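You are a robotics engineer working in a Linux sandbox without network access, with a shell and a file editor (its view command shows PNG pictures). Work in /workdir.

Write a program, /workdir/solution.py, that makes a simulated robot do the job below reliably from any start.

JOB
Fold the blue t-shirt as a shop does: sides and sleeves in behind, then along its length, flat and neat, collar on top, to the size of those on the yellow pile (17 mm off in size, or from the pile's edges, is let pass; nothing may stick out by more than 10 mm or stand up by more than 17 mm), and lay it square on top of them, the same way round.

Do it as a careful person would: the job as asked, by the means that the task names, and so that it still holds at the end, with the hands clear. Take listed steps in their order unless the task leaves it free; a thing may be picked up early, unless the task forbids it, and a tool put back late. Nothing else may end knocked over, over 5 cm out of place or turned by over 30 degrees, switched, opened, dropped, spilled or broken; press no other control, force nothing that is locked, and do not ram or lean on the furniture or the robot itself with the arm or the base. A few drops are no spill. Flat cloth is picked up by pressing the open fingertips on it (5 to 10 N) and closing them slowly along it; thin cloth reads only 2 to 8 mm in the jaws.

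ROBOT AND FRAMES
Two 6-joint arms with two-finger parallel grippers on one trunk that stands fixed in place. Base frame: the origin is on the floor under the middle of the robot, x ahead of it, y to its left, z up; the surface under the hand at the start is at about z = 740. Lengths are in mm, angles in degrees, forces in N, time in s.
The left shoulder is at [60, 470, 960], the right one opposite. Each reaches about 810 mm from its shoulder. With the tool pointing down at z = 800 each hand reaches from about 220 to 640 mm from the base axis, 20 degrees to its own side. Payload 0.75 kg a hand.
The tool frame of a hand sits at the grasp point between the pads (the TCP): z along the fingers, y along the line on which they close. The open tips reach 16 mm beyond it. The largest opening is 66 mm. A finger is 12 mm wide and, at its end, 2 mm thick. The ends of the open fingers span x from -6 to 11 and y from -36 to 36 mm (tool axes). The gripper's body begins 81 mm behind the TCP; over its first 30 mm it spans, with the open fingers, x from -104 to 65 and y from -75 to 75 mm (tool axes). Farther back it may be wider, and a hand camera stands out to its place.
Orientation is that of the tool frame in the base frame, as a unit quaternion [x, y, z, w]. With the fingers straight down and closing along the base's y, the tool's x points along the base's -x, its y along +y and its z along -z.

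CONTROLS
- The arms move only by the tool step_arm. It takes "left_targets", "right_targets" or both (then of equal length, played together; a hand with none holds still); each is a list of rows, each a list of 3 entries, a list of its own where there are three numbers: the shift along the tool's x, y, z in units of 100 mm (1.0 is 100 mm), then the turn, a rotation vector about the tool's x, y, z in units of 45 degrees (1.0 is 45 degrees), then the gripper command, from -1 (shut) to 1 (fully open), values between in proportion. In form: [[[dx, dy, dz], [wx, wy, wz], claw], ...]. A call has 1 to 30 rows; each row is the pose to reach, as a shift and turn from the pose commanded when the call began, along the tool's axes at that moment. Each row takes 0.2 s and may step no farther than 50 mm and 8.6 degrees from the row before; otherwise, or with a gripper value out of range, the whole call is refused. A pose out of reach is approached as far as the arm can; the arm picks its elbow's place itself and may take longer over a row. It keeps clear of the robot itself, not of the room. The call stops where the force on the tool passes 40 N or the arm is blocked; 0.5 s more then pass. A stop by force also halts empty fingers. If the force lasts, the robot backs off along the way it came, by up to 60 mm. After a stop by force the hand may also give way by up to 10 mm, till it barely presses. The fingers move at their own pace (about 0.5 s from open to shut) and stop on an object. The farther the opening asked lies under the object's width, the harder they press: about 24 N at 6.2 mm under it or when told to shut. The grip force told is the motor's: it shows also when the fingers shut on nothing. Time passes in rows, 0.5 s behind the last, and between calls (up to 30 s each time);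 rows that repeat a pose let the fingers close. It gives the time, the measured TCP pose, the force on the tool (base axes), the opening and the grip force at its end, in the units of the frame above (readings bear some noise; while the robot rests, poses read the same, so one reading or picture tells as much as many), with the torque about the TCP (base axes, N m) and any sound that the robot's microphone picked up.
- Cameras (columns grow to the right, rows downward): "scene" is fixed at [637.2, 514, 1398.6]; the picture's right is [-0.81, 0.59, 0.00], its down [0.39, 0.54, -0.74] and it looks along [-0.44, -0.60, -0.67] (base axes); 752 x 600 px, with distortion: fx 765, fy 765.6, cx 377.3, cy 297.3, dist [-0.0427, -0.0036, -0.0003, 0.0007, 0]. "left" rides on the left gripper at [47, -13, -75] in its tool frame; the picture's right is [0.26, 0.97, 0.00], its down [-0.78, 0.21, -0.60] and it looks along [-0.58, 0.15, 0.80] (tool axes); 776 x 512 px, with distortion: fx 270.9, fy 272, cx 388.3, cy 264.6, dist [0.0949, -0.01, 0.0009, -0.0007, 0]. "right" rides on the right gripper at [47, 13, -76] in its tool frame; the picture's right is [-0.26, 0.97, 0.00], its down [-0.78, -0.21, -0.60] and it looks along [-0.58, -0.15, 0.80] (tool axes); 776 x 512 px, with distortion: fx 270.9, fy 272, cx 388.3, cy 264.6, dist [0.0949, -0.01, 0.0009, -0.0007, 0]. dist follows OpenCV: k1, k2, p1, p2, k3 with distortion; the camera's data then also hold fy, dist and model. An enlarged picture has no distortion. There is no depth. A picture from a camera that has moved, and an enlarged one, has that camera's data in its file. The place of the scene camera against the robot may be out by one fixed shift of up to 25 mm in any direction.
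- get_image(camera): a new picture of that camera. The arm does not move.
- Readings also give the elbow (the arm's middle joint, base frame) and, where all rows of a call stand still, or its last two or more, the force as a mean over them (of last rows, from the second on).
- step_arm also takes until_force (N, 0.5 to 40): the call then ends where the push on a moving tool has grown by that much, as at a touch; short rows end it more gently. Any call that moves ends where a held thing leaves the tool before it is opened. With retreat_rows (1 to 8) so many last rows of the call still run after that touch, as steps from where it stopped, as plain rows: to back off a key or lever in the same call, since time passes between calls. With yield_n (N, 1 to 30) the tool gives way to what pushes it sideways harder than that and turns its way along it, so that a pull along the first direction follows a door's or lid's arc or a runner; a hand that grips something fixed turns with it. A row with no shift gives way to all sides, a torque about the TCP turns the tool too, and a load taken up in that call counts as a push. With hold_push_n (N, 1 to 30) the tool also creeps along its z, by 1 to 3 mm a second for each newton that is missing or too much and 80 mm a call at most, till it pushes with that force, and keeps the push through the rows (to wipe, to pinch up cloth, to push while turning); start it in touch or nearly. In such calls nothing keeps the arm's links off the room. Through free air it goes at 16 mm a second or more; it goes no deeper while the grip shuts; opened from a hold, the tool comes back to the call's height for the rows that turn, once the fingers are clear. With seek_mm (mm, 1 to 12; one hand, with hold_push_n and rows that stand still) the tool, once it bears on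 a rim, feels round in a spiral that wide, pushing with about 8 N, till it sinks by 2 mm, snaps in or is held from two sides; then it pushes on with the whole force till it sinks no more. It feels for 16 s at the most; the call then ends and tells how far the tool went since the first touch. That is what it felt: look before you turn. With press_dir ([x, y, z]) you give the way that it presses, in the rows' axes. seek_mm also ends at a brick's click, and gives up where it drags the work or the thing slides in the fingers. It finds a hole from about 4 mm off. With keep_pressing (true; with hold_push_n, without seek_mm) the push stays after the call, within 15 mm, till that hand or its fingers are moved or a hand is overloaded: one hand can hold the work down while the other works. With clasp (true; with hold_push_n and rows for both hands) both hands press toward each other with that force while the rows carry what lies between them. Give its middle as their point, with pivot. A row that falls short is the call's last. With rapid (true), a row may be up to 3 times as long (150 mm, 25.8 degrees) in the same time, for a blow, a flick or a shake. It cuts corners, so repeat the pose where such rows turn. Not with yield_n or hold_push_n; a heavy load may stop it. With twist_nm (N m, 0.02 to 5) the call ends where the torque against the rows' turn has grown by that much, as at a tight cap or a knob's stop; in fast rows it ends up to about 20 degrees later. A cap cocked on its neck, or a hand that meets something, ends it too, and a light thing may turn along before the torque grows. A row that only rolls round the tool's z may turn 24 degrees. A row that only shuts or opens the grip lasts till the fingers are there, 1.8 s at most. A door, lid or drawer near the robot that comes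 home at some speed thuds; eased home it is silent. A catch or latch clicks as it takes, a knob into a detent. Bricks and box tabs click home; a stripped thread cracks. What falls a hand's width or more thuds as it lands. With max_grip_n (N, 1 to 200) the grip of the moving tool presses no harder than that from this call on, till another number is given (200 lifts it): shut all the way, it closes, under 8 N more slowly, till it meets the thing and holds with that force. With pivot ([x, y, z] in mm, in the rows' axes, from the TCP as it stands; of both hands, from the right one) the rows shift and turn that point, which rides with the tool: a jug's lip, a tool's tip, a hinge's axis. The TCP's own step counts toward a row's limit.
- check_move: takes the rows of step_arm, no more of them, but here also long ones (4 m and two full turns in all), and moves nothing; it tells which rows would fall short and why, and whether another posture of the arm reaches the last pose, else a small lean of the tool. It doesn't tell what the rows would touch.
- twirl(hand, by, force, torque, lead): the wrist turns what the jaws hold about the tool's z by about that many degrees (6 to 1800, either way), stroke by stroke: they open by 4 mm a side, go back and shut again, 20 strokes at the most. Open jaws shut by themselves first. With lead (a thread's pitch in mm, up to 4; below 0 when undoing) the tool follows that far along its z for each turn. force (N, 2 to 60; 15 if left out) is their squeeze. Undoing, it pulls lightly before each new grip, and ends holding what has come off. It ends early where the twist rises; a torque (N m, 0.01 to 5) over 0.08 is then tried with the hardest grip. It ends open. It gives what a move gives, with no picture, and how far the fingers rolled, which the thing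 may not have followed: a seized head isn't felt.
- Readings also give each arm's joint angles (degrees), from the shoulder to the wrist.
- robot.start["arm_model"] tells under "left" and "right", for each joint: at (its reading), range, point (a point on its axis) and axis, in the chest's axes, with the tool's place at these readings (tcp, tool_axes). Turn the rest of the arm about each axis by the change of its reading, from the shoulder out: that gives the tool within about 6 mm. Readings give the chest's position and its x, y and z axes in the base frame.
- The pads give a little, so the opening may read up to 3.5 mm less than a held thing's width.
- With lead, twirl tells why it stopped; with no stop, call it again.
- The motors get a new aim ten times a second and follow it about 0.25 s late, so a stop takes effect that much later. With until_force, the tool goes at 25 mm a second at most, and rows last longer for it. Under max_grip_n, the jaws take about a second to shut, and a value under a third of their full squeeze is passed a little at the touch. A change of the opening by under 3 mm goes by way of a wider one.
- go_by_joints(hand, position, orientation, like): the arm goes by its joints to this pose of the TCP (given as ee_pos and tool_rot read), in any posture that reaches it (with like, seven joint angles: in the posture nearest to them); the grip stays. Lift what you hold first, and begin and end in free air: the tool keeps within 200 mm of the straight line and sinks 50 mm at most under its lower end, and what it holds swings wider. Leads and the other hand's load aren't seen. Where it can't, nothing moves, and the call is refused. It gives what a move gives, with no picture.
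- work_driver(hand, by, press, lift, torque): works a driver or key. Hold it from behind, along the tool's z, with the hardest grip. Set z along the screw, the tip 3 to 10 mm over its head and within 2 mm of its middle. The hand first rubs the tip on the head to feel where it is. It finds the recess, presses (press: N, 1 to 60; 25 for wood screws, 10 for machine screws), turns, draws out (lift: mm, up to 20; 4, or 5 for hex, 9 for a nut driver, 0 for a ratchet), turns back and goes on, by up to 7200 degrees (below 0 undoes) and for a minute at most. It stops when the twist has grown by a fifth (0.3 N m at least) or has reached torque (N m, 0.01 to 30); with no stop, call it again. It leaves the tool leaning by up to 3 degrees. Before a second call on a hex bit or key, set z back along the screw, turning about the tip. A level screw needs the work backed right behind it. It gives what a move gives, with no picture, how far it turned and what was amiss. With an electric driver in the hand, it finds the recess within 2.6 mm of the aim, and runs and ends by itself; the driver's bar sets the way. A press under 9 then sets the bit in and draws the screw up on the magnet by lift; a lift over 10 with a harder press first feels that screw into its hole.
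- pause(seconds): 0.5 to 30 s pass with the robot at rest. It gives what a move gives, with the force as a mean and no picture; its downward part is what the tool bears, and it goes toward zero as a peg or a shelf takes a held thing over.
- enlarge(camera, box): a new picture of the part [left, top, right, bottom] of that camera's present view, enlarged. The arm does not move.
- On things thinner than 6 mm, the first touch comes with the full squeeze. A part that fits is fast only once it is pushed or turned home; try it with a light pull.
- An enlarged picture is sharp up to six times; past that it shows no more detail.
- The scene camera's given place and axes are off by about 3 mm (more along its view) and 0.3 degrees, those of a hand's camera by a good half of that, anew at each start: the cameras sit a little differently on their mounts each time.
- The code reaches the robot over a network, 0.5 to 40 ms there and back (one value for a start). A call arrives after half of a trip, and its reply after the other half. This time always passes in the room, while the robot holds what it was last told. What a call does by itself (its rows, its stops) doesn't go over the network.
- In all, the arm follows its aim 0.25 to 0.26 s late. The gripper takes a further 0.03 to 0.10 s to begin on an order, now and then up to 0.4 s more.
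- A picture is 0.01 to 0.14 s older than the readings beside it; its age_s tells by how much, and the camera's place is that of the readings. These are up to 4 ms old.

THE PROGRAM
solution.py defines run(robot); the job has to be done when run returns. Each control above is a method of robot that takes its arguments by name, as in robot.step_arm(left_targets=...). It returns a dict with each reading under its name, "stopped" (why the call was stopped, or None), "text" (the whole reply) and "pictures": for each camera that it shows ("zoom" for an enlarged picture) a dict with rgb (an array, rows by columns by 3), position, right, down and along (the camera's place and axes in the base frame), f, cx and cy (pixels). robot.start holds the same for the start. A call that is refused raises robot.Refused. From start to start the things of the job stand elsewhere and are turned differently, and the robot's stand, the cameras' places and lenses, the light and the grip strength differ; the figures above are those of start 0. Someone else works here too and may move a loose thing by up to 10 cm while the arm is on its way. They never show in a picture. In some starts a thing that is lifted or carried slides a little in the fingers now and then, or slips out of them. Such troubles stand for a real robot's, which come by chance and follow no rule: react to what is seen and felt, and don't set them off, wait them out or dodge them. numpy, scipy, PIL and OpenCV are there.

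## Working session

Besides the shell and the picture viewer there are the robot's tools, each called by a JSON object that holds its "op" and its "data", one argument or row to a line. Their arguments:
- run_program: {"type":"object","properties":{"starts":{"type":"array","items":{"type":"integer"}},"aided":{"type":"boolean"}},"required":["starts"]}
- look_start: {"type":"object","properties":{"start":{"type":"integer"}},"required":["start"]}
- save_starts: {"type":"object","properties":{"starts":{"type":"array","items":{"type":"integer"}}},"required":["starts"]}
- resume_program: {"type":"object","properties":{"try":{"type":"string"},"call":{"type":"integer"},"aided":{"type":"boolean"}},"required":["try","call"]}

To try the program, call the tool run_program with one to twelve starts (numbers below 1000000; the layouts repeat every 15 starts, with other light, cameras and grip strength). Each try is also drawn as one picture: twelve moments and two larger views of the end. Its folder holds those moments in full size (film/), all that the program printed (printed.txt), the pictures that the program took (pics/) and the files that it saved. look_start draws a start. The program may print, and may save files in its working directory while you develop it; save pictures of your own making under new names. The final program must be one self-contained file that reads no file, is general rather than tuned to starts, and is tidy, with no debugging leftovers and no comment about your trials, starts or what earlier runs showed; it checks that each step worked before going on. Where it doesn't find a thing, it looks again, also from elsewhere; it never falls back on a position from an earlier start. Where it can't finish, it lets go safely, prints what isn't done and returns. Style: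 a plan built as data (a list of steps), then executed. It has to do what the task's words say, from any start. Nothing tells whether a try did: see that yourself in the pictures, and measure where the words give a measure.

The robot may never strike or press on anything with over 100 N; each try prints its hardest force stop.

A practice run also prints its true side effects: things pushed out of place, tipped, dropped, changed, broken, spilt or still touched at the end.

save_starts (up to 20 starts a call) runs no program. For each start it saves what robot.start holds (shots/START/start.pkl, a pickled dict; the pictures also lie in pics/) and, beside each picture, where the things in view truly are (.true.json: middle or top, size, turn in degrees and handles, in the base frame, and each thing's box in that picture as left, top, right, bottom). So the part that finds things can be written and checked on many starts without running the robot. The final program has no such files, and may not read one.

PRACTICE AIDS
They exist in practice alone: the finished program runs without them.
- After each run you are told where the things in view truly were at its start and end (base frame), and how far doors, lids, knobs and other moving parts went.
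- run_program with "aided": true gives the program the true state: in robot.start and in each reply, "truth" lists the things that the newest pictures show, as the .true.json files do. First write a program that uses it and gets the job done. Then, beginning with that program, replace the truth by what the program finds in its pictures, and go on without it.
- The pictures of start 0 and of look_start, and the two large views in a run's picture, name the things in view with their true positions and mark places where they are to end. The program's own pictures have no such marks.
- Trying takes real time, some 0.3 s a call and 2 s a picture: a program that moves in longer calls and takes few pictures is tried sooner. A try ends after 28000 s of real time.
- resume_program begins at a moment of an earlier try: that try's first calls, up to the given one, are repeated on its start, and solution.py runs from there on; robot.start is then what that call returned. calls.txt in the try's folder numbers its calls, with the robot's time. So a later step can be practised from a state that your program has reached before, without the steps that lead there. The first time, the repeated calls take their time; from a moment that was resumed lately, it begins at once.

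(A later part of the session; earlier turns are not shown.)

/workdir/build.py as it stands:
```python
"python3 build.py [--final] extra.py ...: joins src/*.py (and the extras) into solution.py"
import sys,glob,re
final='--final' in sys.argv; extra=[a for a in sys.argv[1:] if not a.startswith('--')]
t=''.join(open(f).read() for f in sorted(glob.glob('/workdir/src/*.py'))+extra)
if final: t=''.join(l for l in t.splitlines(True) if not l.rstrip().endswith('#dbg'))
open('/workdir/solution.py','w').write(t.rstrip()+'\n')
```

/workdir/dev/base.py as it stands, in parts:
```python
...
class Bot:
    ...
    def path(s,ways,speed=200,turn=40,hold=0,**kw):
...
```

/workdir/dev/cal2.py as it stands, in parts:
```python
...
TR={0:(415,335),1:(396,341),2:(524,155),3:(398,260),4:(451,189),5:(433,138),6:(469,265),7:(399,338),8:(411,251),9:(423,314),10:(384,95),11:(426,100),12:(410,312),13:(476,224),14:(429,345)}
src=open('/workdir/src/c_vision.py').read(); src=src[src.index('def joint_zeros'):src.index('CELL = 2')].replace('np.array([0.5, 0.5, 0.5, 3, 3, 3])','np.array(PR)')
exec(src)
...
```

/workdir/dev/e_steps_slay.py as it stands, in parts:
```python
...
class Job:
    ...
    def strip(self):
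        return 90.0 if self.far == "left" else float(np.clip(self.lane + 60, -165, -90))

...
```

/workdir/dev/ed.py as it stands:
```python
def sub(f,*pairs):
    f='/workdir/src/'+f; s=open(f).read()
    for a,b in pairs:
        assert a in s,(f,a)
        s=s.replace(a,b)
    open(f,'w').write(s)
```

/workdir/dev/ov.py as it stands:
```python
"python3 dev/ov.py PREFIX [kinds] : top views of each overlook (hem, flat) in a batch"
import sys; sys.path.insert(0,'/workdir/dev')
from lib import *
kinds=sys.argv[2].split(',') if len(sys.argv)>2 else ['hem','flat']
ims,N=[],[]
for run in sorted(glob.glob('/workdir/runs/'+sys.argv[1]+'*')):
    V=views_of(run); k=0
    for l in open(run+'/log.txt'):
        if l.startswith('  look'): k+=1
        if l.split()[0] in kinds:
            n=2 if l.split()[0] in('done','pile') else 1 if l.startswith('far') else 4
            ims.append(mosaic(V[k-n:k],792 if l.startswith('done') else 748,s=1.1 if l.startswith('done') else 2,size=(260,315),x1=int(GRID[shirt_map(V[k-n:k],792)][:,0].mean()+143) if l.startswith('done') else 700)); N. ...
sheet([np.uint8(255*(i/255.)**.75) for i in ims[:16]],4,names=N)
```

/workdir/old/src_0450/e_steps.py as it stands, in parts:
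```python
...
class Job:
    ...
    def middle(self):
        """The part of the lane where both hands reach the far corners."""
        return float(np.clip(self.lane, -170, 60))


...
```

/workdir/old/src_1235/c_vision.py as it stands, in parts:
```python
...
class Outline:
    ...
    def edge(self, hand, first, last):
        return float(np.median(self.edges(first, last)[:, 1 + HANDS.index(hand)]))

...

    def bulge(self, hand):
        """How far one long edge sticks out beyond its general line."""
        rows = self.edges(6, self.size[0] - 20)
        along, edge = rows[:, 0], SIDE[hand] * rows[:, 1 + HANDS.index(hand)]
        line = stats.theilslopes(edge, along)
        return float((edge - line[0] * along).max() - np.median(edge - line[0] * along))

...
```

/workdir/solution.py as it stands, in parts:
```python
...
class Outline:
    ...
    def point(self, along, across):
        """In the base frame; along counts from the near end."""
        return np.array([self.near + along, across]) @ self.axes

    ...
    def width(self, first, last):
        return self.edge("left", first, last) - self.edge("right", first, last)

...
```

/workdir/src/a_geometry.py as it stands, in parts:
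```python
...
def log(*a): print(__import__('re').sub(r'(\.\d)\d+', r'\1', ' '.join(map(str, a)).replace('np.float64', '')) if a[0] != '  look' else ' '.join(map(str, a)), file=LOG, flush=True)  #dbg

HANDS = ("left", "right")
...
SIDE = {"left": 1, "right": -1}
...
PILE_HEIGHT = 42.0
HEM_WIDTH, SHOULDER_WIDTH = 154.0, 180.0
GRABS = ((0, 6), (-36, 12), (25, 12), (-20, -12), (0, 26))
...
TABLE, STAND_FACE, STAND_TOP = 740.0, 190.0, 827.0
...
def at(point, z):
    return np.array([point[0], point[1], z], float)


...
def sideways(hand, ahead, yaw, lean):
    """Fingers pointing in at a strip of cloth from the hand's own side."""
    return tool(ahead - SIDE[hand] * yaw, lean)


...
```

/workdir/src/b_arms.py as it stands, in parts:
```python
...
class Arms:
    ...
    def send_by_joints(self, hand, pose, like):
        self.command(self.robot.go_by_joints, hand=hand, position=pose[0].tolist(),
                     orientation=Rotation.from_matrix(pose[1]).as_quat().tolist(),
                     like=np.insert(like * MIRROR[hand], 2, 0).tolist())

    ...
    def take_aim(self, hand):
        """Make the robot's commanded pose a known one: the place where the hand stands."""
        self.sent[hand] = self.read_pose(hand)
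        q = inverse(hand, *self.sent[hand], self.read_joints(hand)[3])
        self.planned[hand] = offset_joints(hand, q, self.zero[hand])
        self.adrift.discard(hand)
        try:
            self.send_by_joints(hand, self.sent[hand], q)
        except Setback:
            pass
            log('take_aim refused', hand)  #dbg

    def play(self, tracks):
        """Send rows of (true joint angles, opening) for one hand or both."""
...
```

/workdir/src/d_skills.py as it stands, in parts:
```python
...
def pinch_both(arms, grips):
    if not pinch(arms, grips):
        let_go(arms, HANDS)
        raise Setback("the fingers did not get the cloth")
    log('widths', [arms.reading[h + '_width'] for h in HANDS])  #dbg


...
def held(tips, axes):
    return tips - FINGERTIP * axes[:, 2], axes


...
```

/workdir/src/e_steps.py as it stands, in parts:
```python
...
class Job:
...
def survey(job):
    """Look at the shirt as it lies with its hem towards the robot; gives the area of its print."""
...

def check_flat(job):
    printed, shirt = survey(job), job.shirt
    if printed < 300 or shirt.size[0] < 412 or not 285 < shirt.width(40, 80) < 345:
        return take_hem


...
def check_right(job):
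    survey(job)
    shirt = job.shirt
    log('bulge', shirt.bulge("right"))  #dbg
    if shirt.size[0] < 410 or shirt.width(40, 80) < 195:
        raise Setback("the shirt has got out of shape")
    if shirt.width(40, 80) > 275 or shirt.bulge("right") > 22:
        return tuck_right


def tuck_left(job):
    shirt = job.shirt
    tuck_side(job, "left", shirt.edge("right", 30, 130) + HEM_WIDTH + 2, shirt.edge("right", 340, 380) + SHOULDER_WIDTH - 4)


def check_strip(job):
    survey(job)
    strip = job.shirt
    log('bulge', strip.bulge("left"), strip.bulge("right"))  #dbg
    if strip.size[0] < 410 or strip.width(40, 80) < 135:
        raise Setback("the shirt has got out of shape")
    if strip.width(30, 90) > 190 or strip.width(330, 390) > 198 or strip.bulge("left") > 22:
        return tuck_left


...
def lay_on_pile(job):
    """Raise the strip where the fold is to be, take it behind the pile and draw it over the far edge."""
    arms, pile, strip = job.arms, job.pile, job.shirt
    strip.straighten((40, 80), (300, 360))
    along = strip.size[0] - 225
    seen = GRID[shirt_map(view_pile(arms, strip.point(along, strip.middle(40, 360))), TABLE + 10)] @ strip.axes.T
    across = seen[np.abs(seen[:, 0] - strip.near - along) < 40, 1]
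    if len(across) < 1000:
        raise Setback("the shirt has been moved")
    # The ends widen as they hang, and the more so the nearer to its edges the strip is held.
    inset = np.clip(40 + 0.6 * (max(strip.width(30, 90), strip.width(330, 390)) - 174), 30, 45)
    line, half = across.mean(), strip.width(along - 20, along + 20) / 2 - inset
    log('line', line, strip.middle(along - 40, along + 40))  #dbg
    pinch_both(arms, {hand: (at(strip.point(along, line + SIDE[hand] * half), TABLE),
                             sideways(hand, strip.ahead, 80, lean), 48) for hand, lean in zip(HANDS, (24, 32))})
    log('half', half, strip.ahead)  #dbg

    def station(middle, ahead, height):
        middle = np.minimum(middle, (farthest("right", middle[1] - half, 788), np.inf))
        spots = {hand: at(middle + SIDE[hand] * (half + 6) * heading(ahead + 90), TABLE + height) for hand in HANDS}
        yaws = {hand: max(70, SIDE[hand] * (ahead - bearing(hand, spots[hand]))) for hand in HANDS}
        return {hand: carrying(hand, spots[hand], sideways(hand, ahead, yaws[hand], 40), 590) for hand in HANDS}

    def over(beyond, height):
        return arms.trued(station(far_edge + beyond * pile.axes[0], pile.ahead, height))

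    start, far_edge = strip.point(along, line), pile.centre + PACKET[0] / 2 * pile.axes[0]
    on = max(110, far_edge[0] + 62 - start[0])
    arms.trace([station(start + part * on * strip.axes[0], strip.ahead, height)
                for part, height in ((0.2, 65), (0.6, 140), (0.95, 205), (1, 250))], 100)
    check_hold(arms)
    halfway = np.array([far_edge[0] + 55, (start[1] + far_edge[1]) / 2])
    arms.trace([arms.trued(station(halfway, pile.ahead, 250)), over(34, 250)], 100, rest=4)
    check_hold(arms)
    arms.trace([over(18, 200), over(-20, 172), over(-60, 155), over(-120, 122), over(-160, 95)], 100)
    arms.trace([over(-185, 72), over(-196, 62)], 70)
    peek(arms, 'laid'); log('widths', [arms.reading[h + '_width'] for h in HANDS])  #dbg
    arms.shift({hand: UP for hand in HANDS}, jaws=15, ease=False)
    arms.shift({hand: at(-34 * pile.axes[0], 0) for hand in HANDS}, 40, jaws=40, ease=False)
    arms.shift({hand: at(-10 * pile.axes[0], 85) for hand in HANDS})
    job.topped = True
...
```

View /workdir/view/a.png

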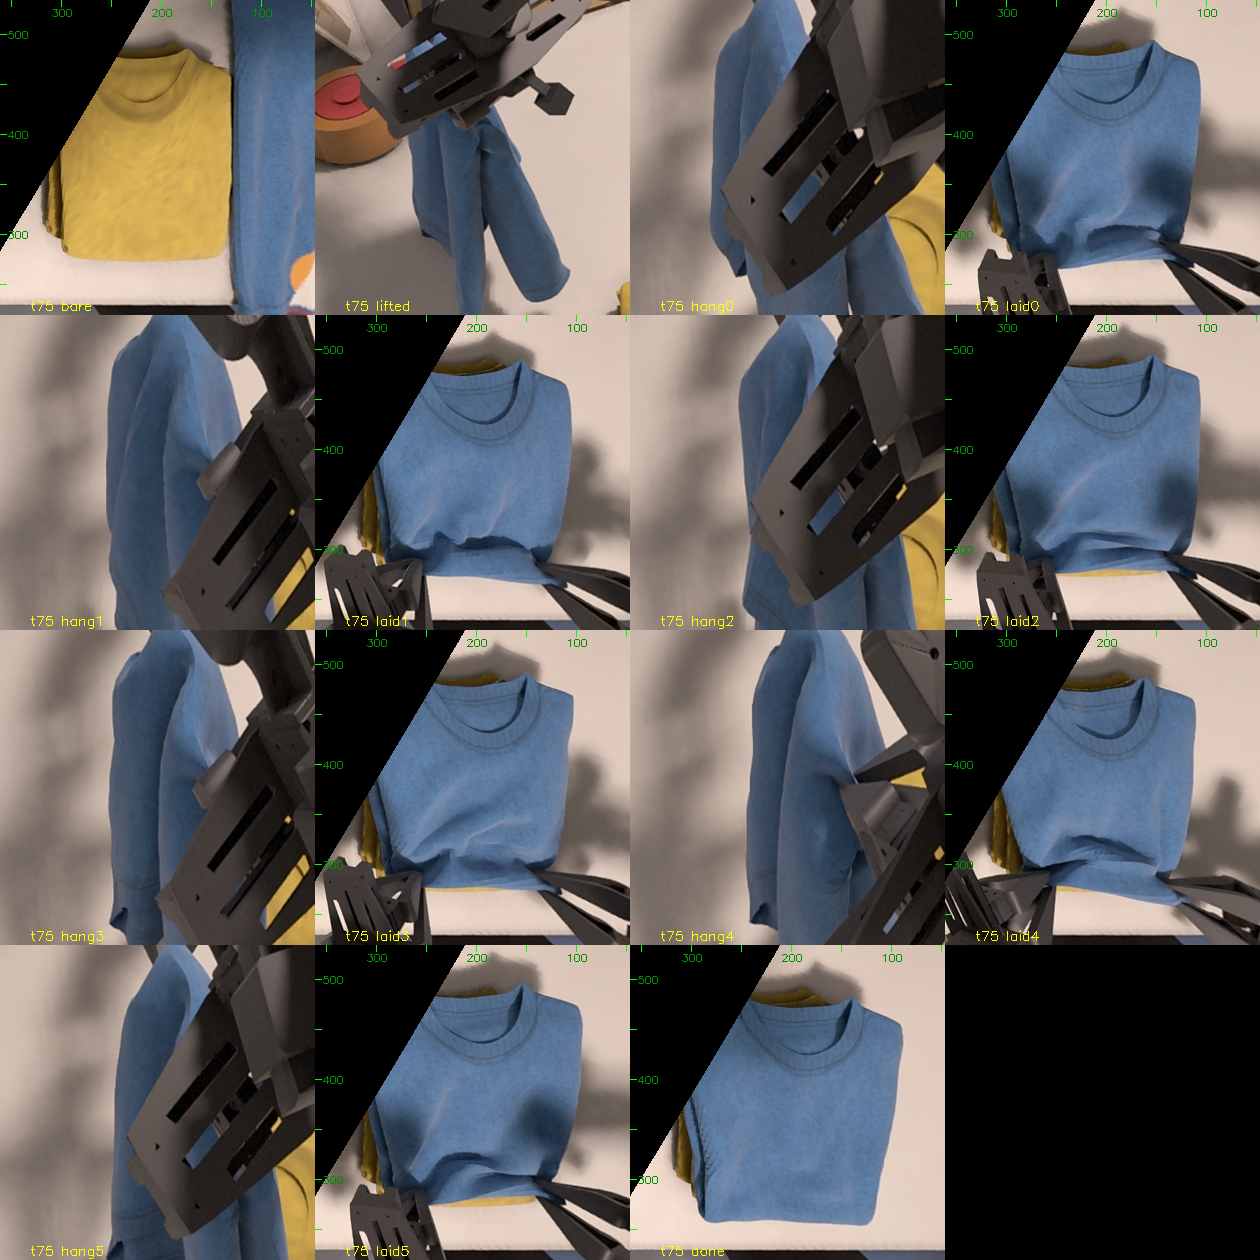

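```bash
cd /workdir; for r in 114_start93 114_start94 114_start100 114_start104 114_start92 107_start81 106_start63 107_start88; do echo == $r; awk '/^===== lay_on_pile/{p=1} p&&/^pinch miss/{print a;print b;print} p&&/^widths/{print; exit} p&&/^  t=/{ if($4=="l") a=$0; else b=$0}' runs/$r/log.txt | cut -c1-130; done; grep -h "SHOULDER_WIDTH\|HEM_WIDTH" runs/107_start88/solution.py runs/106_start73/solution.py; for r in 92 93 94 100 104; do grep -E "^(tuck|flat)" runs/114_start$r/log.txt | head -5 | cut -c1-190; echo; done
```

```text
== 114_start93
  t=307.3 r=884 #217 l [413.  37. 741.] err [ 2.3 -6.1 23.5] rot 1 w 47.8 F [-4.1, 4.2, 9.9] q [-46.  47.  83. -26.  32.  55.]
  t=307.3 r=884 #217 r [411. -63. 764.] err [-1.2 -3.3  0.7] rot 1 w 47.5 F [-4.5, -4.4, 8.8] q [ 42.  41.  95.  48.  25. -78.]
pinch miss {'left': array([ 3.2, -2.8, 10.4]), 'right': array([-0.8,  0.3, 10.9])}
widths [6.7, 3.1]
== 114_start94
  t=310.6 r=802 #209 l [415.  43. 736.] err [-2.3 -7.4 24.4] rot 2 w 48.0 F [-3.9, 3.4, 8.1] q [-46.  48.  84. -26.  30.  54.]
  t=310.6 r=802 #209 r [412. -56. 759.] err [ 0.5 -1.9  2.3] rot 1 w 47.5 F [-4.6, -5.6, 11.7] q [ 43.  42.  93.  48.  27. -79.]
pinch miss {'left': array([ 1.5, -1.6,  5.7]), 'right': array([0.2, 1. , 7.4])}
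widths [6.6, 4.0]
== 114_start100
  t=354.9 r=1042 #238 l [396.  39. 756.] err [-1.5 -1.2  3.5] rot 1 w 48.0 F [-4.4, 4.0, 12.9] q [-48.  43.  88. -23.  29.  46.]
  t=355.6 r=1047 #239 r [401. -67. 758.] err [ 0.4 -1.5  2.4] rot 0 w 47.8 F [-4.1, -5.1, 13.4] q [ 42.  41.  96.  51.  27. -86.]
pinch miss {'left': array([ 1.5, -2.2,  5.2]), 'right': array([-0.4,  1.2,  7.1])}
widths [6.5, 3.6]
== 114_start104
  t=407.4 r=1212 #283 l [420.  49. 765.] err [-3.4  0.7  0.3] rot 1 w 47.2 F [-4.9, 4.9, 12.4] q [-44.  44.  84. -26.  36.  59.]
  t=408.1 r=1215 #284 r [409. -56. 759.] err [ 0.2 -2.6  1.1] rot 0 w 47.9 F [-3.6, -3.7, 10.7] q [ 44.  41.  95.  48.  23. -74.]
pinch miss {'left': array([ 0.3, -1.4, 11. ]), 'right': array([1.1, 1.2, 6.3])}
widths [5.0, 5.4]
== 114_start92
  t=371.4 r=960 #253 l [413.  22. 742.] err [-2.4 -6.3 20.2] rot 1 w 47.7 F [-4.7, 5.3, 8.0] q [-47.  50.  78. -26.  36.  58.]
  t=372.1 r=966 #254 r [401. -78. 760.] err [ 0.1 -4.3  0.9] rot 1 w 47.7 F [-5.3, -7.3, 11.5] q [ 44.  38. 100.  42.  20. -67.]
pinch miss {'left': array([ 1.4, -0.4,  8.3]), 'right': array([ 0.1, -0.6,  6.6])}
widths [6.3, 8.1]
== 107_start81
  t=361.6 r=1166 #239 l [417.  56. 760.] err [-3.7  0.3 -1.3] rot 0 w 63.0 F [-3.7, 3.8, 8.5] q [-44.  43.  87. -26.  32.  55.]
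  t=361.6 r=1166 #239 r [413. -76. 760.] err [ 1.9 -2.7  0.7] rot 1 w 62.7 F [-4.1, -4.3, 12.1] q [ 41.  40.  97.  51.  26. -83.]
pinch miss {'left': array([ 0.4, -0.1,  4.2]), 'right': array([1.6, 1.5, 7.2])}
widths [6.9, 4.2]
== 106_start63
  t=450.6 r=1597 #282 l [415.  54. 763.] err [0.3 2.  1.4] rot 1 w 63.0 F [-4.1, 4.7, 11.1] q [-45.  43.  87. -25.  32.  53.]
  t=450.6 r=1597 #282 r [417. -78. 764.] err [ 0.1 -1.6  1. ] rot 1 w 63.0 F [-1.3, -2.7, 9.4] q [ 40.  40.  96.  50.  27. -83.]
pinch miss {'left': array([ 1.6, -0.3,  9.7]), 'right': array([ 0.2,  0.5, 11.3])}
widths [6.4, 4.8]
== 107_start88
  t=360.4 r=1137 #248 l [419.  31. 765.] err [-0.8 -1.   3.7] rot 1 w 62.7 F [-5.7, 5.0, 13.2] q [-46.  46.  80. -24.  36.  54.]
  t=360.4 r=1137 #248 r [410. -84. 763.] err [ 1.2 -1.7  4.5] rot 1 w 62.8 F [-4.0, -5.3, 12.7] q [ 41.  39. 100.  53.  24. -83.]
pinch miss {'left': array([ 2.4, -2.6, 13.5]), 'right': array([ 0.3,  2.4, 13.4])}
widths [7.6, 7.3]
flat 197.0 [430. 432.] collar -53.9 1540.0 left [158, 154, 150, 146, 142, 167, 195, 124] right [-166, -168, -173, -176, -180, -205, -229, -169]
tuck [ 588. -136.  740.] [226. -86. 740.] 80.0
flat 195.0 [430. 342.] collar 36.0 1372.0 left [142, 138, 134, 130, 128, 164, 187, 105] right [-105, -110, -114, -122, -128, -134, -143, -149]
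tuck [590.  32. 740.] [222.  46. 740.] 80.0
flat 199.0 [430. 206.] collar -51.9 1068.0 left [62, 60, 60, 56, 53, 50, 48, 50] right [-96, -102, -110, -118, -125, -130, -138, -142]

flat 197.0 [428. 408.] collar -27.9 1204.0 left [148, 146, 146, 144, 144, 186, 191, 125] right [-171, -170, -172, -174, -176, -200, -210, -154]
tuck [ 592. -110.  740.] [222. -90. 740.] 80.0
flat 195.0 [434. 312.] collar -33.9 1216.0 left [130, 130, 130, 132, 132, 180, 187, 126] right [-96, -98, -102, -102, -104, -108, -112, -118]
tuck [596.  62. 740.] [220.  58. 740.] 72.0
flat 201.0 [436. 176.] collar -17.9 1180.0 left [66, 66, 65, 64, 64, 64, 66, 70] right [-94, -98, -96, -96, -98, -100, -102, -104]

flat 199.0 [432. 390.] collar -7.9 1028.0 left [152, 152, 151, 150, 148, 180, 181, 124] right [-164, -164, -166, -168, -168, -204, -199, -149]
tuck [596. -90. 740.] [226. -85. 740.] 79.0
flat 195.0 [440. 288.] collar -13.9 1236.0 left [136, 136, 136, 137, 138, 178, 182, 122] right [-98, -102, -104, -104, -102, -100, -98, -96]
tuck [596.  78. 740.] [220.  54. 740.] 80.0
flat 201.0 [436. 190.] collar -7.9 1064.0 left [64, 66, 70, 72, 76, 78, 84, 88] right [-90, -94, -94, -96, -98, -98, -97, -96]

flat 179.0 [428. 384.] collar 4.0 1736.0 left [126, 128, 118, 118, 116, 118, 126, 100] right [-192, -189, -186, -182, -175, -223, -249, -176]
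tuck [582. -78. 740.] [ 216. -110.  740.] 80.0
flat 177.0 [444. 250.] collar -43.9 1040.0 left [105, 114, 116, 118, 116, 118, 120, 114] right [-123, -116, -109, -104, -100, -98, -98, -94]
tuck [570.  80. 740.] [216.  38. 740.] 72.0
flat 183.0 [444. 200.] collar -35.9 1140.0 left [50, 58, 62, 66, 66, 70, 76, 82] right [-112, -107, -104, -100, -96, -92, -88, -84]

flat 193.0 [434. 380.] collar -17.9 1160.0 left [166, 162, 160, 158, 154, 179, 186, 145] right [-152, -154, -156, -158, -158, -171, -187, -150]
tuck [ 590. -100.  740.] [224. -74. 740.] 80.0
flat 185.0 [440. 294.] collar -23.9 1368.0 left [144, 144, 142, 142, 140, 174, 182, 148] right [-86, -84, -88, -92, -94, -98, -104, -108]
tuck [586.  70. 740.] [218.  71. 740.] 73.0
flat 201.0 [436. 188.] collar 14.0 1340.0 left [86, 86, 84, 82, 76, 72, 70, 68] right [-75, -78, -82, -86, -88, -91, -94, -96]
```

```bash
cd /workdir; nproc; for r in runs/114_* runs/107_* runs/106_* runs/105_*; do echo $r $(grep -E "^  t=" $r/log.txt | tail -1 | awk '{print $1,$2}') $(stat -c %y $r/log.txt $r/solution.py $r/state_1.pkl| cut -c12-19); done; ls runs | cut -d_ -f1 | uniq -c | awk '$1>=8' | tr '\n' ' '; awk '/^===== lay_on_pile/{p=1} p&&/^  t=/{print} p&&/^widths/{exit}' runs/114_start93/log.txt | cut -c1-110 | tail -14
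```

```text
2
runs/114_start100 t=412.5 r=1239 13:36:04 13:15:22 13:15:23
runs/114_start101 t=367.0 r=1176 13:34:57 13:15:20 13:15:21
runs/114_start104 t=540.0 r=1593 13:41:58 13:15:24 13:15:25
runs/114_start92 t=446.7 r=1176 13:35:03 13:15:24 13:15:25
runs/114_start93 t=362.6 r=1056 13:33:00 13:15:22 13:15:23
runs/114_start94 t=361.1 r=945 13:31:09 13:15:22 13:15:23
runs/107_start75 t=412.0 r=1404 12:26:12 12:02:44 12:02:46
runs/107_start77 t=250.7 r=945 12:18:28 12:02:42 12:02:43
runs/107_start81 t=454.6 r=1456 12:27:04 12:02:44 12:02:46
runs/107_start85 t=244.7 r=899 12:17:47 12:02:43 12:02:45
runs/107_start86 t=253.7 r=974 12:19:03 12:02:44 12:02:46
runs/107_start88 t=469.8 r=1438 12:26:46 12:02:44 12:02:46
runs/106_start60 t=276.1 r=1173 11:38:25 11:18:50 11:18:51
runs/106_start62 t=287.1 r=931 11:34:23 11:18:49 11:18:50
runs/106_start63 t=513.3 r=1804 11:48:58 11:18:51 11:18:52
runs/106_start65 t=369.9 r=1131 11:37:42 11:18:48 11:18:49
runs/106_start71 t=311.1 r=1204 11:38:57 11:18:50 11:18:51
runs/106_start73 t=428.6 r=1327 11:41:01 11:18:51 11:18:52
runs/105_start45 t=301.3 r=986 10:55:20 10:38:50 10:38:52
runs/105_start47 t=285.2 r=874 10:53:25 10:38:50 10:38:51
runs/105_start48 t=267.7 r=768 10:51:41 10:38:50 10:38:51
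runs/105_start50 t=285.0 r=753 10:51:27 10:38:51 10:38:52
runs/105_start56 t=371.2 r=1208 10:59:01 10:38:50 10:38:51
runs/105_start58 t=529.6 r=1457 11:03:11 10:38:50 10:38:52
     12 081   t=298.4 r=875 #210 l [ 338.  -82. 1080.] err [-3.5  9.7  8.7] rot 1 w 65.8 F [-3.3, 6.9, -3.4] q [-63.  29. 
  t=300.0 r=877 #212 l [ 338.   23. 1080.] err [-5.2  0.2  2.2] rot 1 w 65.8 F [3.4, -8.1, 3.0] q [-58.  24.  
  t=303.4 r=880 #214 l [412.  33. 830.] err [-0.7 -3.6 18.3] rot 1 w 65.8 F [-0.1, -1.0, 1.8] q [-46.  38.  82
  t=303.4 r=880 #214 r [411. -67. 829.] err [-0.7 -3.4 -6. ] rot 1 w 65.8 F [0.0, 0.5, 1.4] q [ 42.  32.  96. 
  t=304.6 r=880 #215 l [412.  33. 795.] err [-0.8 -3.4 17.2] rot 1 w 65.8 F [-1.0, -1.0, 2.3] q [-46.  41.  83
  t=304.6 r=880 #215 r [411. -67. 794.] err [-0.3 -3.6 -6.2] rot 1 w 65.8 F [0.9, 0.5, 2.2] q [ 42.  36.  96. 
  t=305.8 r=881 #216 l [413.  37. 792.] err [-0.6 -4.5 17. ] rot 1 w 47.8 F [0.5, -1.9, 2.7] q [-46.  41.  83.
  t=305.8 r=881 #216 r [411. -63. 815.] err [ -6.4  -8.7 -23.5] rot 3 w 47.8 F [0.6, -0.8, -2.6] q [ 42.  34. 
  t=307.3 r=884 #217 l [413.  37. 741.] err [ 2.3 -6.1 23.5] rot 1 w 47.8 F [-4.1, 4.2, 9.9] q [-46.  47.  83.
  t=307.3 r=884 #217 r [411. -63. 764.] err [-1.2 -3.3  0.7] rot 1 w 47.5 F [-4.5, -4.4, 8.8] q [ 42.  41.  95
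  t=314.5 r=919 #218 l [413.  37. 741.] err [ 6.8 -6.8 24.5] rot 2 w 6.7 F [-1.5, 2.1, 7.5] q [-46.  47.  83. 
  t=314.5 r=919 #218 r [411. -63. 764.] err [ 0.7 -1.8  0.4] rot 1 w 3.1 F [-2.5, -3.7, 7.5] q [ 42.  41.  95.
```

```bash
cd /workdir; for r in runs/081_*; do echo -n "$(grep -E "^  t=" $r/log.txt | tail -1 | awk '{print $1,$2}') | "; done; echo; for r in 93 94; do echo == $r; awk '/^===== tuck_left/{p=1} /^===== lay_on_pile/{exit} p&&(/^  t=.* l \[/||/^=====/||/^STOP/||/refused/||/^pushed/){print}' runs/114_start$r/log.txt | cut -c1-150; done
```

```text
t=437.6 r=2809 | t=286.2 r=1440 | t=87.5 r=128 | t=368.3 r=2064 | t=308.2 r=1486 | t=90.5 r=121 | t=305.3 r=1761 | t=465.4 r=2874 | t=92.0 r=132 | t=90.2 r=128 | t=446.0 r=2857 | t=419.5 r=2600 | 
== 93
===== tuck_left call 166 t 236.7
  t=240.1 r=772 #167 l [583.  62. 825.] err [-4.9 -1.9 -8.7] rot 1 w 66.0 F [0.5, -0.4, 2.5] q [-48.  55.  61.  62.  42. -89.]
  t=241.1 r=772 #168 l [583.  62. 790.] err [ -6.4   1.2 -11.1] rot 2 w 66.0 F [-2.1, 2.2, 1.8] q [-48.  59.  60.  65.  41. -93.]
  t=242.3 r=773 #169 l [590.  60. 816.] err [ -9.6   6.7 -33.5] rot 3 w 33.8 F [-0.7, 0.0, -3.2] q [-48.  58.  58.  61.  42. -88.]
  t=243.8 r=775 #170 l [590.  60. 765.] err [-4.   1.8 -6.9] rot 1 w 33.8 F [-5.0, 5.1, 6.0] q [-48.  64.  56.  65.  40. -94.]
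  t=244.6 r=778 #171 l [590.  60. 761.] err [-3.3  1.2 -3.3] rot 1 w 33.8 F [-5.2, 5.3, 7.6] q [-48.  64.  56.  66.  40. -94.]
  t=245.3 r=781 #172 l [590.  60. 757.] err [-1.9  0.1  0.1] rot 1 w 33.6 F [-5.2, 4.9, 9.2] q [-48.  65.  56.  66.  40. -95.]
  t=248.1 r=792 #173 l [590.  60. 757.] err [-1.1 -1.5  0.6] rot 0 w 3.1 F [-2.0, 2.4, 7.7] q [-48.  65.  56.  66.  40. -95.]
  t=251.5 r=806 #174 l [589. -70. 892.] err [ -8.1  -1.8 -18.6] rot 2 w 2.9 F [-3.0, 2.7, 2.6] q [ -52.   63.   50.  116.   26. -134.]
  t=254.1 r=819 #176 l [590.  37. 798.] err [ -6.4   0.4 -15.5] rot 2 w 2.9 F [-5.2, 5.4, 1.9] q [-49.  64.  49.  59.  45. -85.]
  t=255.7 r=827 #177 l [606.  66. 777.] err [ -9.3  -4.7 -14.4] rot 2 w 2.9 F [1.5, -3.7, 0.3] q [-46.  64.  53.  63.  40. -89.]
  t=256.9 r=832 #178 l [606.  66. 779.] err [ -7.3   1.5 -17.6] rot 2 w 27.8 F [0.3, -1.2, -0.7] q [-46.  64.  54.  62.  40. -89.]
  t=258.1 r=837 #179 l [551.  65. 862.] err [ 16.1   5.2 -72.9] rot 3 w 27.8 F [5.5, -5.9, -3.1] q [-51.  47.  71.  62.  44. -92.]
STOP None ['right hand out of reach, approached as far as the arm can: row 3 (row 3: the arm would meet the other arm; short by 12.0 mm and 0.0 degree
take_aim refused left
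  t=260.6 r=842 #182 l [551.  65. 862.] err [1.3 3.2 0.6] rot 1 w 27.8 F [4.3, -5.9, -3.4] q [-51.  47.  71.  62.  44. -92.]
  t=263.5 r=843 #183 l [ 330.  300. 1100.] err [-1.8  2.5  5.3] rot 2 w 27.8 F [3.7, -2.4, 1.5] q [-32.  -7.  91.   0.  97. -32.]
===== check_strip call 184 t 266.7
  t=268.4 r=846 #185 l [ 385.  165. 1180.] err [-7.8 12.2  8.9] rot 2 w 65.8 F [-3.4, 3.6, -5.3] q [-45.  11.  54.   5.  98. -24.]
  t=270.0 r=848 #188 l [ 290.  165. 1180.] err [-4.6  8.8  9.1] rot 2 w 65.8 F [-2.6, 4.8, -4.8] q [-53.  11.  52.   0. 117. -33.]
===== draw_pile_near call 191 t 270.0
  t=273.6 r=853 #193 l [ 329.  218. 1080.] err [-4.1  2.5  6.4] rot 1 w 65.8 F [3.9, -3.9, 2.3] q [-43.   2.  84.   0.  94. -43.]
  t=275.1 r=855 #195 l [ 329.  323. 1080.] err [-3.8  1.3  5.8] rot 2 w 65.8 F [4.6, -2.2, 1.9] q [-29. -10.  97.   0.  93. -29.]
  t=279.0 r=859 #198 l [404. 416. 900.] err [ 0.3 -2.   8.4] rot 2 w 65.8 F [1.2, 0.7, 3.3] q [  8.   8. 117. -34.  63. 115.]
  t=280.9 r=860 #199 l [404. 418. 792.] err [ 5.1 -2.7  9.6] rot 2 w 65.8 F [0.3, -0.4, 2.8] q [  8.  24. 121. -42.  48. 130.]
  t=282.4 r=861 #200 l [399. 421. 757.] err [ 6.  -6.4  8.5] rot 2 w 65.8 F [1.9, 0.7, 2.1] q [  9.  29. 122. -46.  44. 136.]
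  t=286.4 r=866 #202 l [399. 280. 757.] err [ 3.3  1.3 10.3] rot 2 w 65.8 F [-3.5, 2.3, 4.7] q [-15.  30. 120. -57.  35. 124.]
pushed left [ 0.  -0.5 -0.9] 66.0 [402.2 273.1 753.7] [404. 269.]
  t=288.8 r=867 #203 l [404. 297. 900.] err [-5.1  0.3  0.7] rot 1 w 65.8 F [0.1, -0.7, -3.5] q [-12.   9. 116. -37.  54. 100.]
  t=292.5 r=869 #204 l [ 330.  300. 1100.] err [-3.2  7.4  0.7] rot 1 w 65.8 F [1.9, 0.2, -3.2] q [-32.  -7.  91.   0.  97. -32.]
  t=294.4 r=870 #205 l [ 329.  108. 1080.] err [-4.2  7.1 10.1] rot 1 w 65.8 F [-3.0, 5.6, -4.1] q [-53.  19.  60.   0. 101. -53.]
  t=296.0 r=872 #207 l [ 329.  213. 1080.] err [-4.4  2.3  4.9] rot 1 w 65.8 F [3.6, -4.3, 1.9] q [-44.   2.  83.   0.  94. -44.]
== 94
===== tuck_left call 147 t 220.7
  t=224.2 r=664 #148 l [584.  77. 826.] err [-3.9  0.7 -6.9] rot 2 w 66.0 F [0.2, -0.4, 1.8] q [-47.  54.  61.  55.  45. -84.]
  t=225.2 r=665 #149 l [584.  77. 791.] err [-5.6  2.9 -9.3] rot 2 w 66.0 F [-3.8, 3.1, 2.5] q [-47.  58.  60.  58.  43. -88.]
  t=225.9 r=668 #150 l [590.  74. 815.] err [ -9.    3.4 -24.6] rot 3 w 34.1 F [-2.1, 2.0, -1.0] q [-47.  57.  58.  54.  45. -83.]
  t=227.4 r=673 #151 l [590.  74. 764.] err [-3.2  1.4 -2. ] rot 1 w 33.8 F [-5.4, 5.0, 7.3] q [-47.  63.  56.  58.  42. -89.]
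  t=228.2 r=675 #152 l [590.  74. 760.] err [-0.8 -0.2  1.9] rot 1 w 33.7 F [-2.5, 2.9, 9.1] q [-47.  63.  56.  58.  42. -89.]
  t=235.5 r=702 #153 l [590.  74. 760.] err [ 0.3 -2.2  2. ] rot 1 w 6.8 F [-0.7, -0.7, 8.2] q [-47.  63.  56.  58.  42. -89.]
  t=238.9 r=716 #154 l [588. -56. 891.] err [ -4.3  -1.3 -18.5] rot 3 w 3.5 F [-5.3, 6.4, 4.5] q [ -54.   66.   47.  115.   39. -148.]
  t=241.6 r=731 #156 l [590.  53. 799.] err [ -9.5   3.9 -28.9] rot 3 w 3.2 F [-1.6, -0.2, -2.3] q [-48.  63.  49.  52.  48. -82.]
  t=243.1 r=737 #157 l [606.  78. 791.] err [-11.1  -3.  -24.5] rot 3 w 3.2 F [4.8, -6.2, -2.7] q [-45.  62.  53.  54.  44. -83.]
  t=243.9 r=741 #158 l [606.  78. 793.] err [ -9.3   2.2 -27.2] rot 3 w 28.3 F [6.3, -6.1, -3.0] q [-45.  61.  53.  54.  44. -82.]
  t=245.4 r=746 #159 l [554.  74. 880.] err [  4.2   5.2 -34.2] rot 3 w 28.3 F [4.8, -5.3, -3.3] q [-50.  45.  67.  53.  48. -83.]
STOP None ['right hand out of reach, approached as far as the arm can: row 5 (row 5: the arm would meet the other arm; short by 4.0 mm and 0.0 degrees
take_aim refused left
  t=248.4 r=748 #161 l [ 330.  300. 1100.] err [-4.3 -0.9  6.7] rot 2 w 28.3 F [2.9, -2.4, 1.9] q [-32.  -7.  91.   0.  97. -32.]
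===== check_strip call 163 t 252.3
  t=254.1 r=752 #164 l [ 385.  165. 1180.] err [-8.7  6.6 12.9] rot 1 w 66.0 F [-3.7, 3.4, -3.7] q [-45.  11.  54.   5.  98. -24.]
  t=255.7 r=755 #167 l [ 290.  165. 1180.] err [-6.1  6.3 12.2] rot 2 w 66.0 F [-2.5, 5.4, -4.5] q [-53.  11.  52.   0. 117. -33.]
===== draw_pile_near call 170 t 255.7
  t=259.6 r=759 #172 l [ 386.  217. 1080.] err [-6.6  0.  12.2] rot 2 w 66.0 F [1.2, -0.9, 1.0] q [-38.  11.  72.   0.  97. -38.]
  t=261.2 r=761 #174 l [ 386.  322. 1080.] err [-4.4 -0.2  6. ] rot 1 w 66.0 F [4.7, -3.2, 1.3] q [-24.  -0.  86.   0.  94. -24.]
  t=263.6 r=764 #177 l [604. 284. 902.] err [-7.3 -3.7 10.4] rot 1 w 66.0 F [-7.2, 2.7, -1.2] q [-19.  43.  54.  -0.  75. -19.]
  t=265.6 r=765 #178 l [606. 283. 794.] err [-3.2 -5.2 10.9] rot 1 w 66.0 F [-8.5, 3.3, 1.2] q [-19.  58.  46.  -0.  76. -19.]
  t=267.3 r=765 #179 l [609. 288. 758.] err [ -1.3 -10.4  15.2] rot 2 w 66.0 F [0.5, -1.2, 1.9] q [-18.  62.  46.  -0.  72. -18.]
  t=270.1 r=769 #181 l [527. 288. 758.] err [-1.7 -0.   3.4] rot 1 w 66.0 F [6.8, -1.3, -2.0] q [-21.  45.  80.   0.  55. -21.]
pushed left [ 0.  0. -1.] 66.0 [525.5 288.2 745.5] [524. 283.]
  t=272.5 r=770 #182 l [546. 283. 902.] err [-6.7 -0.5 -4.5] rot 2 w 66.0 F [1.0, 0.0, -2.8] q [-21.  37.  65.   0.  78. -21.]
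  t=274.8 r=771 #183 l [ 330.  300. 1100.] err [-1.1  2.3  8.1] rot 2 w 66.0 F [4.2, -1.4, 1.8] q [-32.  -7.  91.   0.  97. -32.]
  t=275.8 r=772 #184 l [ 317.  218. 1080.] err [-6.9  4.9  8.9] rot 2 w 66.0 F [-2.5, 2.9, -2.0] q [-44.   0.  86.   0.  94. -44.]
  t=277.4 r=773 #186 l [ 317.  323. 1080.] err [-4.1  0.   7.7] rot 2 w 66.0 F [2.2, -2.2, 2.7] q [-30. -12.  99.   0.  93. -30.]
  t=281.3 r=776 #189 l [396. 420. 900.] err [-1.  -3.6 10.6] rot 2 w 66.0 F [0.7, -1.0, 2.4] q [  9.   7. 119. -34.  63. 116.]
  t=283.2 r=777 #190 l [396. 422. 792.] err [ 1.5 -6.5 11.3] rot 3 w 66.0 F [1.4, -0.1, 1.1] q [  9.  23. 123. -42.  48. 131.]
  t=285.0 r=778 #191 l [394. 429. 755.] err [ 0.4 -7.9 10.5] rot 2 w 66.0 F [-1.1, -0.7, 2.3] q [ 10.  29. 123. -46.  44. 138.]
  t=288.8 r=782 #193 l [394. 298. 755.] err [ 1.5  2.3 12.3] rot 2 w 66.0 F [-2.7, 3.4, 5.4] q [-12.  29. 122. -57.  36. 127.]
pushed left [ 0.  -0.5 -0.9] 66.0 [395.6 291.8 754. ] [395.6 283. ]
  t=291.1 r=784 #194 l [396. 311. 900.] err [-5.   1.8  3.4] rot 1 w 66.0 F [0.8, 1.4, -3.1] q [-10.   7. 119. -37.  55. 102.]
  t=294.9 r=786 #195 l [ 330.  300. 1100.] err [-4.6  4.4  3.6] rot 2 w 66.0 F [0.9, 0.0, -2.9] q [-32.  -7.  91.   0.  97. -32.]
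  t=296.6 r=786 #196 l [ 321.  122. 1080.] err [-6.2  5.5 10.6] rot 1 w 66.0 F [-2.7, 5.1, -2.5] q [-53.  16.  65.   0.  99. -53.]
  t=298.2 r=788 #198 l [ 321.  227. 1080.] err [-5.9 -0.2  7.8] rot 1 w 66.0 F [2.8, -3.7, 1.7] q [-43.  -1.  87.   0.  94. -43.]
```

```bash
cd /workdir; python3 - <<'E'
import sys; sys.path.insert(0,'dev')
from ed import sub
sub('b_arms.py',('''        self.adrift.discard(hand)
        try:
            self.send_by_joints(hand, self.sent[hand], q)
        except Setback:
            pass
''','''        try:
            self.send_by_joints(hand, self.sent[hand], q)
            self.adrift.discard(hand)
        except Setback:
            self.adrift.add(hand)
'''))
sub('a_geometry.py',('HEM_WIDTH, SHOULDER_WIDTH = 154.0, 180.0','HEM_WIDTH, SHOULDER_WIDTH = 166.0, 160.0'))
sub('e_steps.py',('''    if strip.width(30, 90) > 190 or strip.width(330, 390) > 198 or''','''    if strip.width(30, 90) > 192 or strip.width(330, 390) > 178 or'''),
('along = strip.size[0] - 225','along = strip.size[0] - 223'),
('''    # The ends widen as they hang, and the more so the nearer to its edges the strip is held.
    inset = np.clip(40 + 0.6 * (max(strip.width(30, 90), strip.width(330, 390)) - 174), 30, 45)
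    line, half = across.mean(), strip.width(along - 20, along + 20) / 2 - inset
    log('line', line, strip.middle(along - 40, along + 40))  #dbg
    pinch_both(arms, {hand: (at(strip.point(along, line + SIDE[hand] * half), TABLE),
                             sideways(hand, strip.ahead, 80, lean), 48) for hand, lean in zip(HANDS, (24, 32))})
    log('half', half, strip.ahead)  #dbg
''','''    line, half = across.mean(), strip.width(along - 20, along + 20) / 2 - 37
    # The ends widen as they hang; hands that lean inward draw them together again.
    lean = np.clip(46 + 0.7 * (strip.width(330, 390) - 154), 40, 60)
    log('line', line, strip.middle(along - 40, along + 40))  #dbg
    pinch_both(arms, {hand: (at(strip.point(along, line + SIDE[hand] * half), TABLE),
                             sideways(hand, strip.ahead, 80, 28 - 4 * SIDE[hand]), 58) for hand in HANDS})
    log('half', half, strip.ahead, lean)  #dbg
'''),
('sideways(hand, ahead, yaws[hand], 40), 590)','sideways(hand, ahead, yaws[hand], lean - SIDE[hand]), 590)'),
('(half + 6)','(half + 5)'),
('over(34, 250)], 100, rest=4)','over(34, 250)], 100, rest=1)'))
E
grep -E "^(=====|flat|hem|span|SETB|STOP|sleeves|lane|zero)" runs/114_start101/log.txt | cut -c1-200 | head -40; python3 dev/ov.py 114_start101 hem,flat
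```

```text
===== calibrate call 1 t 0.0
zero {'left': array([ 0.1,  0.3,  0.3,  0.8, -0.3, -2.6]), 'right': array([-0.7, -0. , -0. ,  1.9, -1.4, -2.6])} bound -528.0 254.0 278.0 [425.3  97.4]
===== make_room call 18 t 14.8
lane -120.0 -22.0
===== pick_up call 35 t 39.4
===== take_diagonal call 48 t 65.6
span 344.5
span 447.2
===== lay_by_diagonal call 71 t 106.0
===== take_sleeves call 75 t 115.2
sleeves right {'left': (106.1), 'right': (155.2)} {'left': array([239.9, 110.5]), 'right': array([ 550.1, -230.1])}
===== lay_by_sleeves call 90 t 132.7
===== take_hem call 95 t 144.0
hem {'left': array([306.1,  16.1]), 'right': array([ 307.3, -291.5])} 307.6 0.2 print 0.0
STOP stopped in row 4 (right hand): the held thing left the tool; the commanded pose is now the measured one ['stopped in row 4 (right hand): the held thing left the tool; the commanded pose is now th
===== turn_over call 115 t 162.4
===== take_hem call 119 t 175.7
hem {'left': array([557.5,  86.4]), 'right': array([238.8,  77. ])} 318.8 -88.3 print 728.0
===== turn_over call 136 t 195.1
===== lay_flat call 136 t 195.1
===== check_flat call 141 t 209.1
flat 227.0 [410. 450.] collar -71.9 2880.0 left [122, 116, 110, 108, 102, 108, 141, 41] right [-196, -200, -206, -208, -273, -300, -232, -147]
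===== take_hem call 148 t 214.7
hem {'left': array([228.1, 132.1]), 'right': array([ 242., -194.])} 326.3 2.4 print 2732.0
===== turn_over call 165 t 231.4
===== lay_flat call 165 t 231.4
===== check_flat call 170 t 245.3
flat 225.0 [390. 382.] collar -85.9 1660.0 left [127, 118, 110, 106, 107, 106, 123] right [-194, -200, -208, -216, -234, -240, -192]
===== make_room call 177 t 249.9
lane -120.0 -22.0
===== pick_up call 182 t 253.3
===== take_diagonal call 196 t 273.7
span 376.4
span 413.3
STOP stopped in row 7 (right hand): the held thing left the tool; the commanded pose is now the measured one ['stopped in row 7 (right hand): the held thing left the tool; the commanded pose is now th
SETBACK a move was stopped
===== make_room call 228 t 323.7
lane -120.0 -22.0
===== pick_up call 233 t 326.9
===== take_diagonal call 247 t 350.3
```

View /workdir/view/a.png

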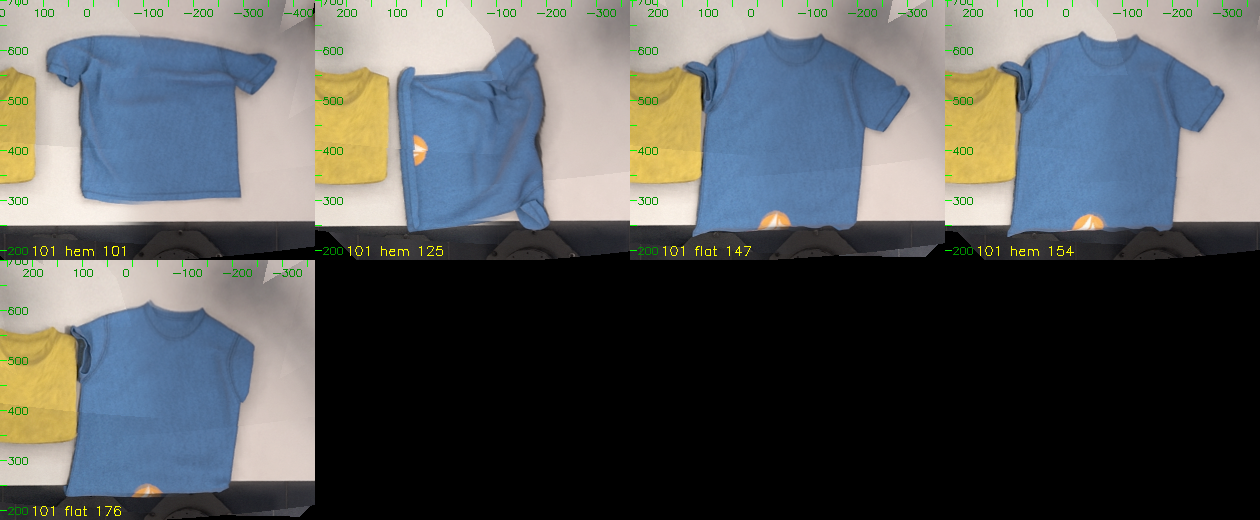

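```bash
cd /workdir; python3 - <<'E'
import sys; sys.path.insert(0,'dev')
from ed import sub
sub('c_vision.py',('''    def bulge(self, hand):''','''    def shoulders(self):
        return self.size[0] - 100, self.size[0] - 48

    def bulge(self, hand):'''))
sub('e_steps.py',('''def check_flat(job):
    printed, shirt = survey(job), job.shirt
    if printed < 300 or shirt.size[0] < 412 or''','''def too_short(job):
    """Whether the shirt is rucked up; where the table begins far out, some of the hem hangs over its edge."""
    return job.shirt.size[0] + max(0, job.near_edge - 222) < 410


def check_flat(job):
    printed, shirt = survey(job), job.shirt
    if printed < 300 or too_short(job) or'''),
('if shirt.size[0] < 410 or shirt.width(40, 80) < 195','if too_short(job) or shirt.width(40, 80) < 195'),
('if strip.size[0] < 410 or strip.width(40, 80) < 135','if too_short(job) or strip.width(40, 80) < 135'),
('shirt.edge("right", 30, 130) + HEM_WIDTH + 2, shirt.edge("right", 340, 380) + SHOULDER_WIDTH - 4)','shirt.edge("right", 30, 130) + HEM_WIDTH + 2,\n              shirt.edge("right", *shirt.shoulders()) + SHOULDER_WIDTH - 4)'),
('or strip.width(330, 390) > 178','or strip.width(*strip.shoulders()) > 178'),
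('(strip.width(330, 390) - 154)','(strip.width(*strip.shoulders()) - 154)'))
E
cat > dev/x3.py <<'E'
SETBACKS = 3
T_MAX = dict(lay_by_diagonal=230, take_diagonal=200, pick_up=170, take_hem=300, tuck_right=340, tuck_left=380, put_pile_back=0)
def FORCE(job): return None
E
python3 build.py dev/x3.py; timeout 100 python3 dev/mock.py | tail -3
```

```text
===== end call 135 t 288.8
Not done: the folded shirt lies on the pile, but does not match its edges.
288.89999999999986 135
```

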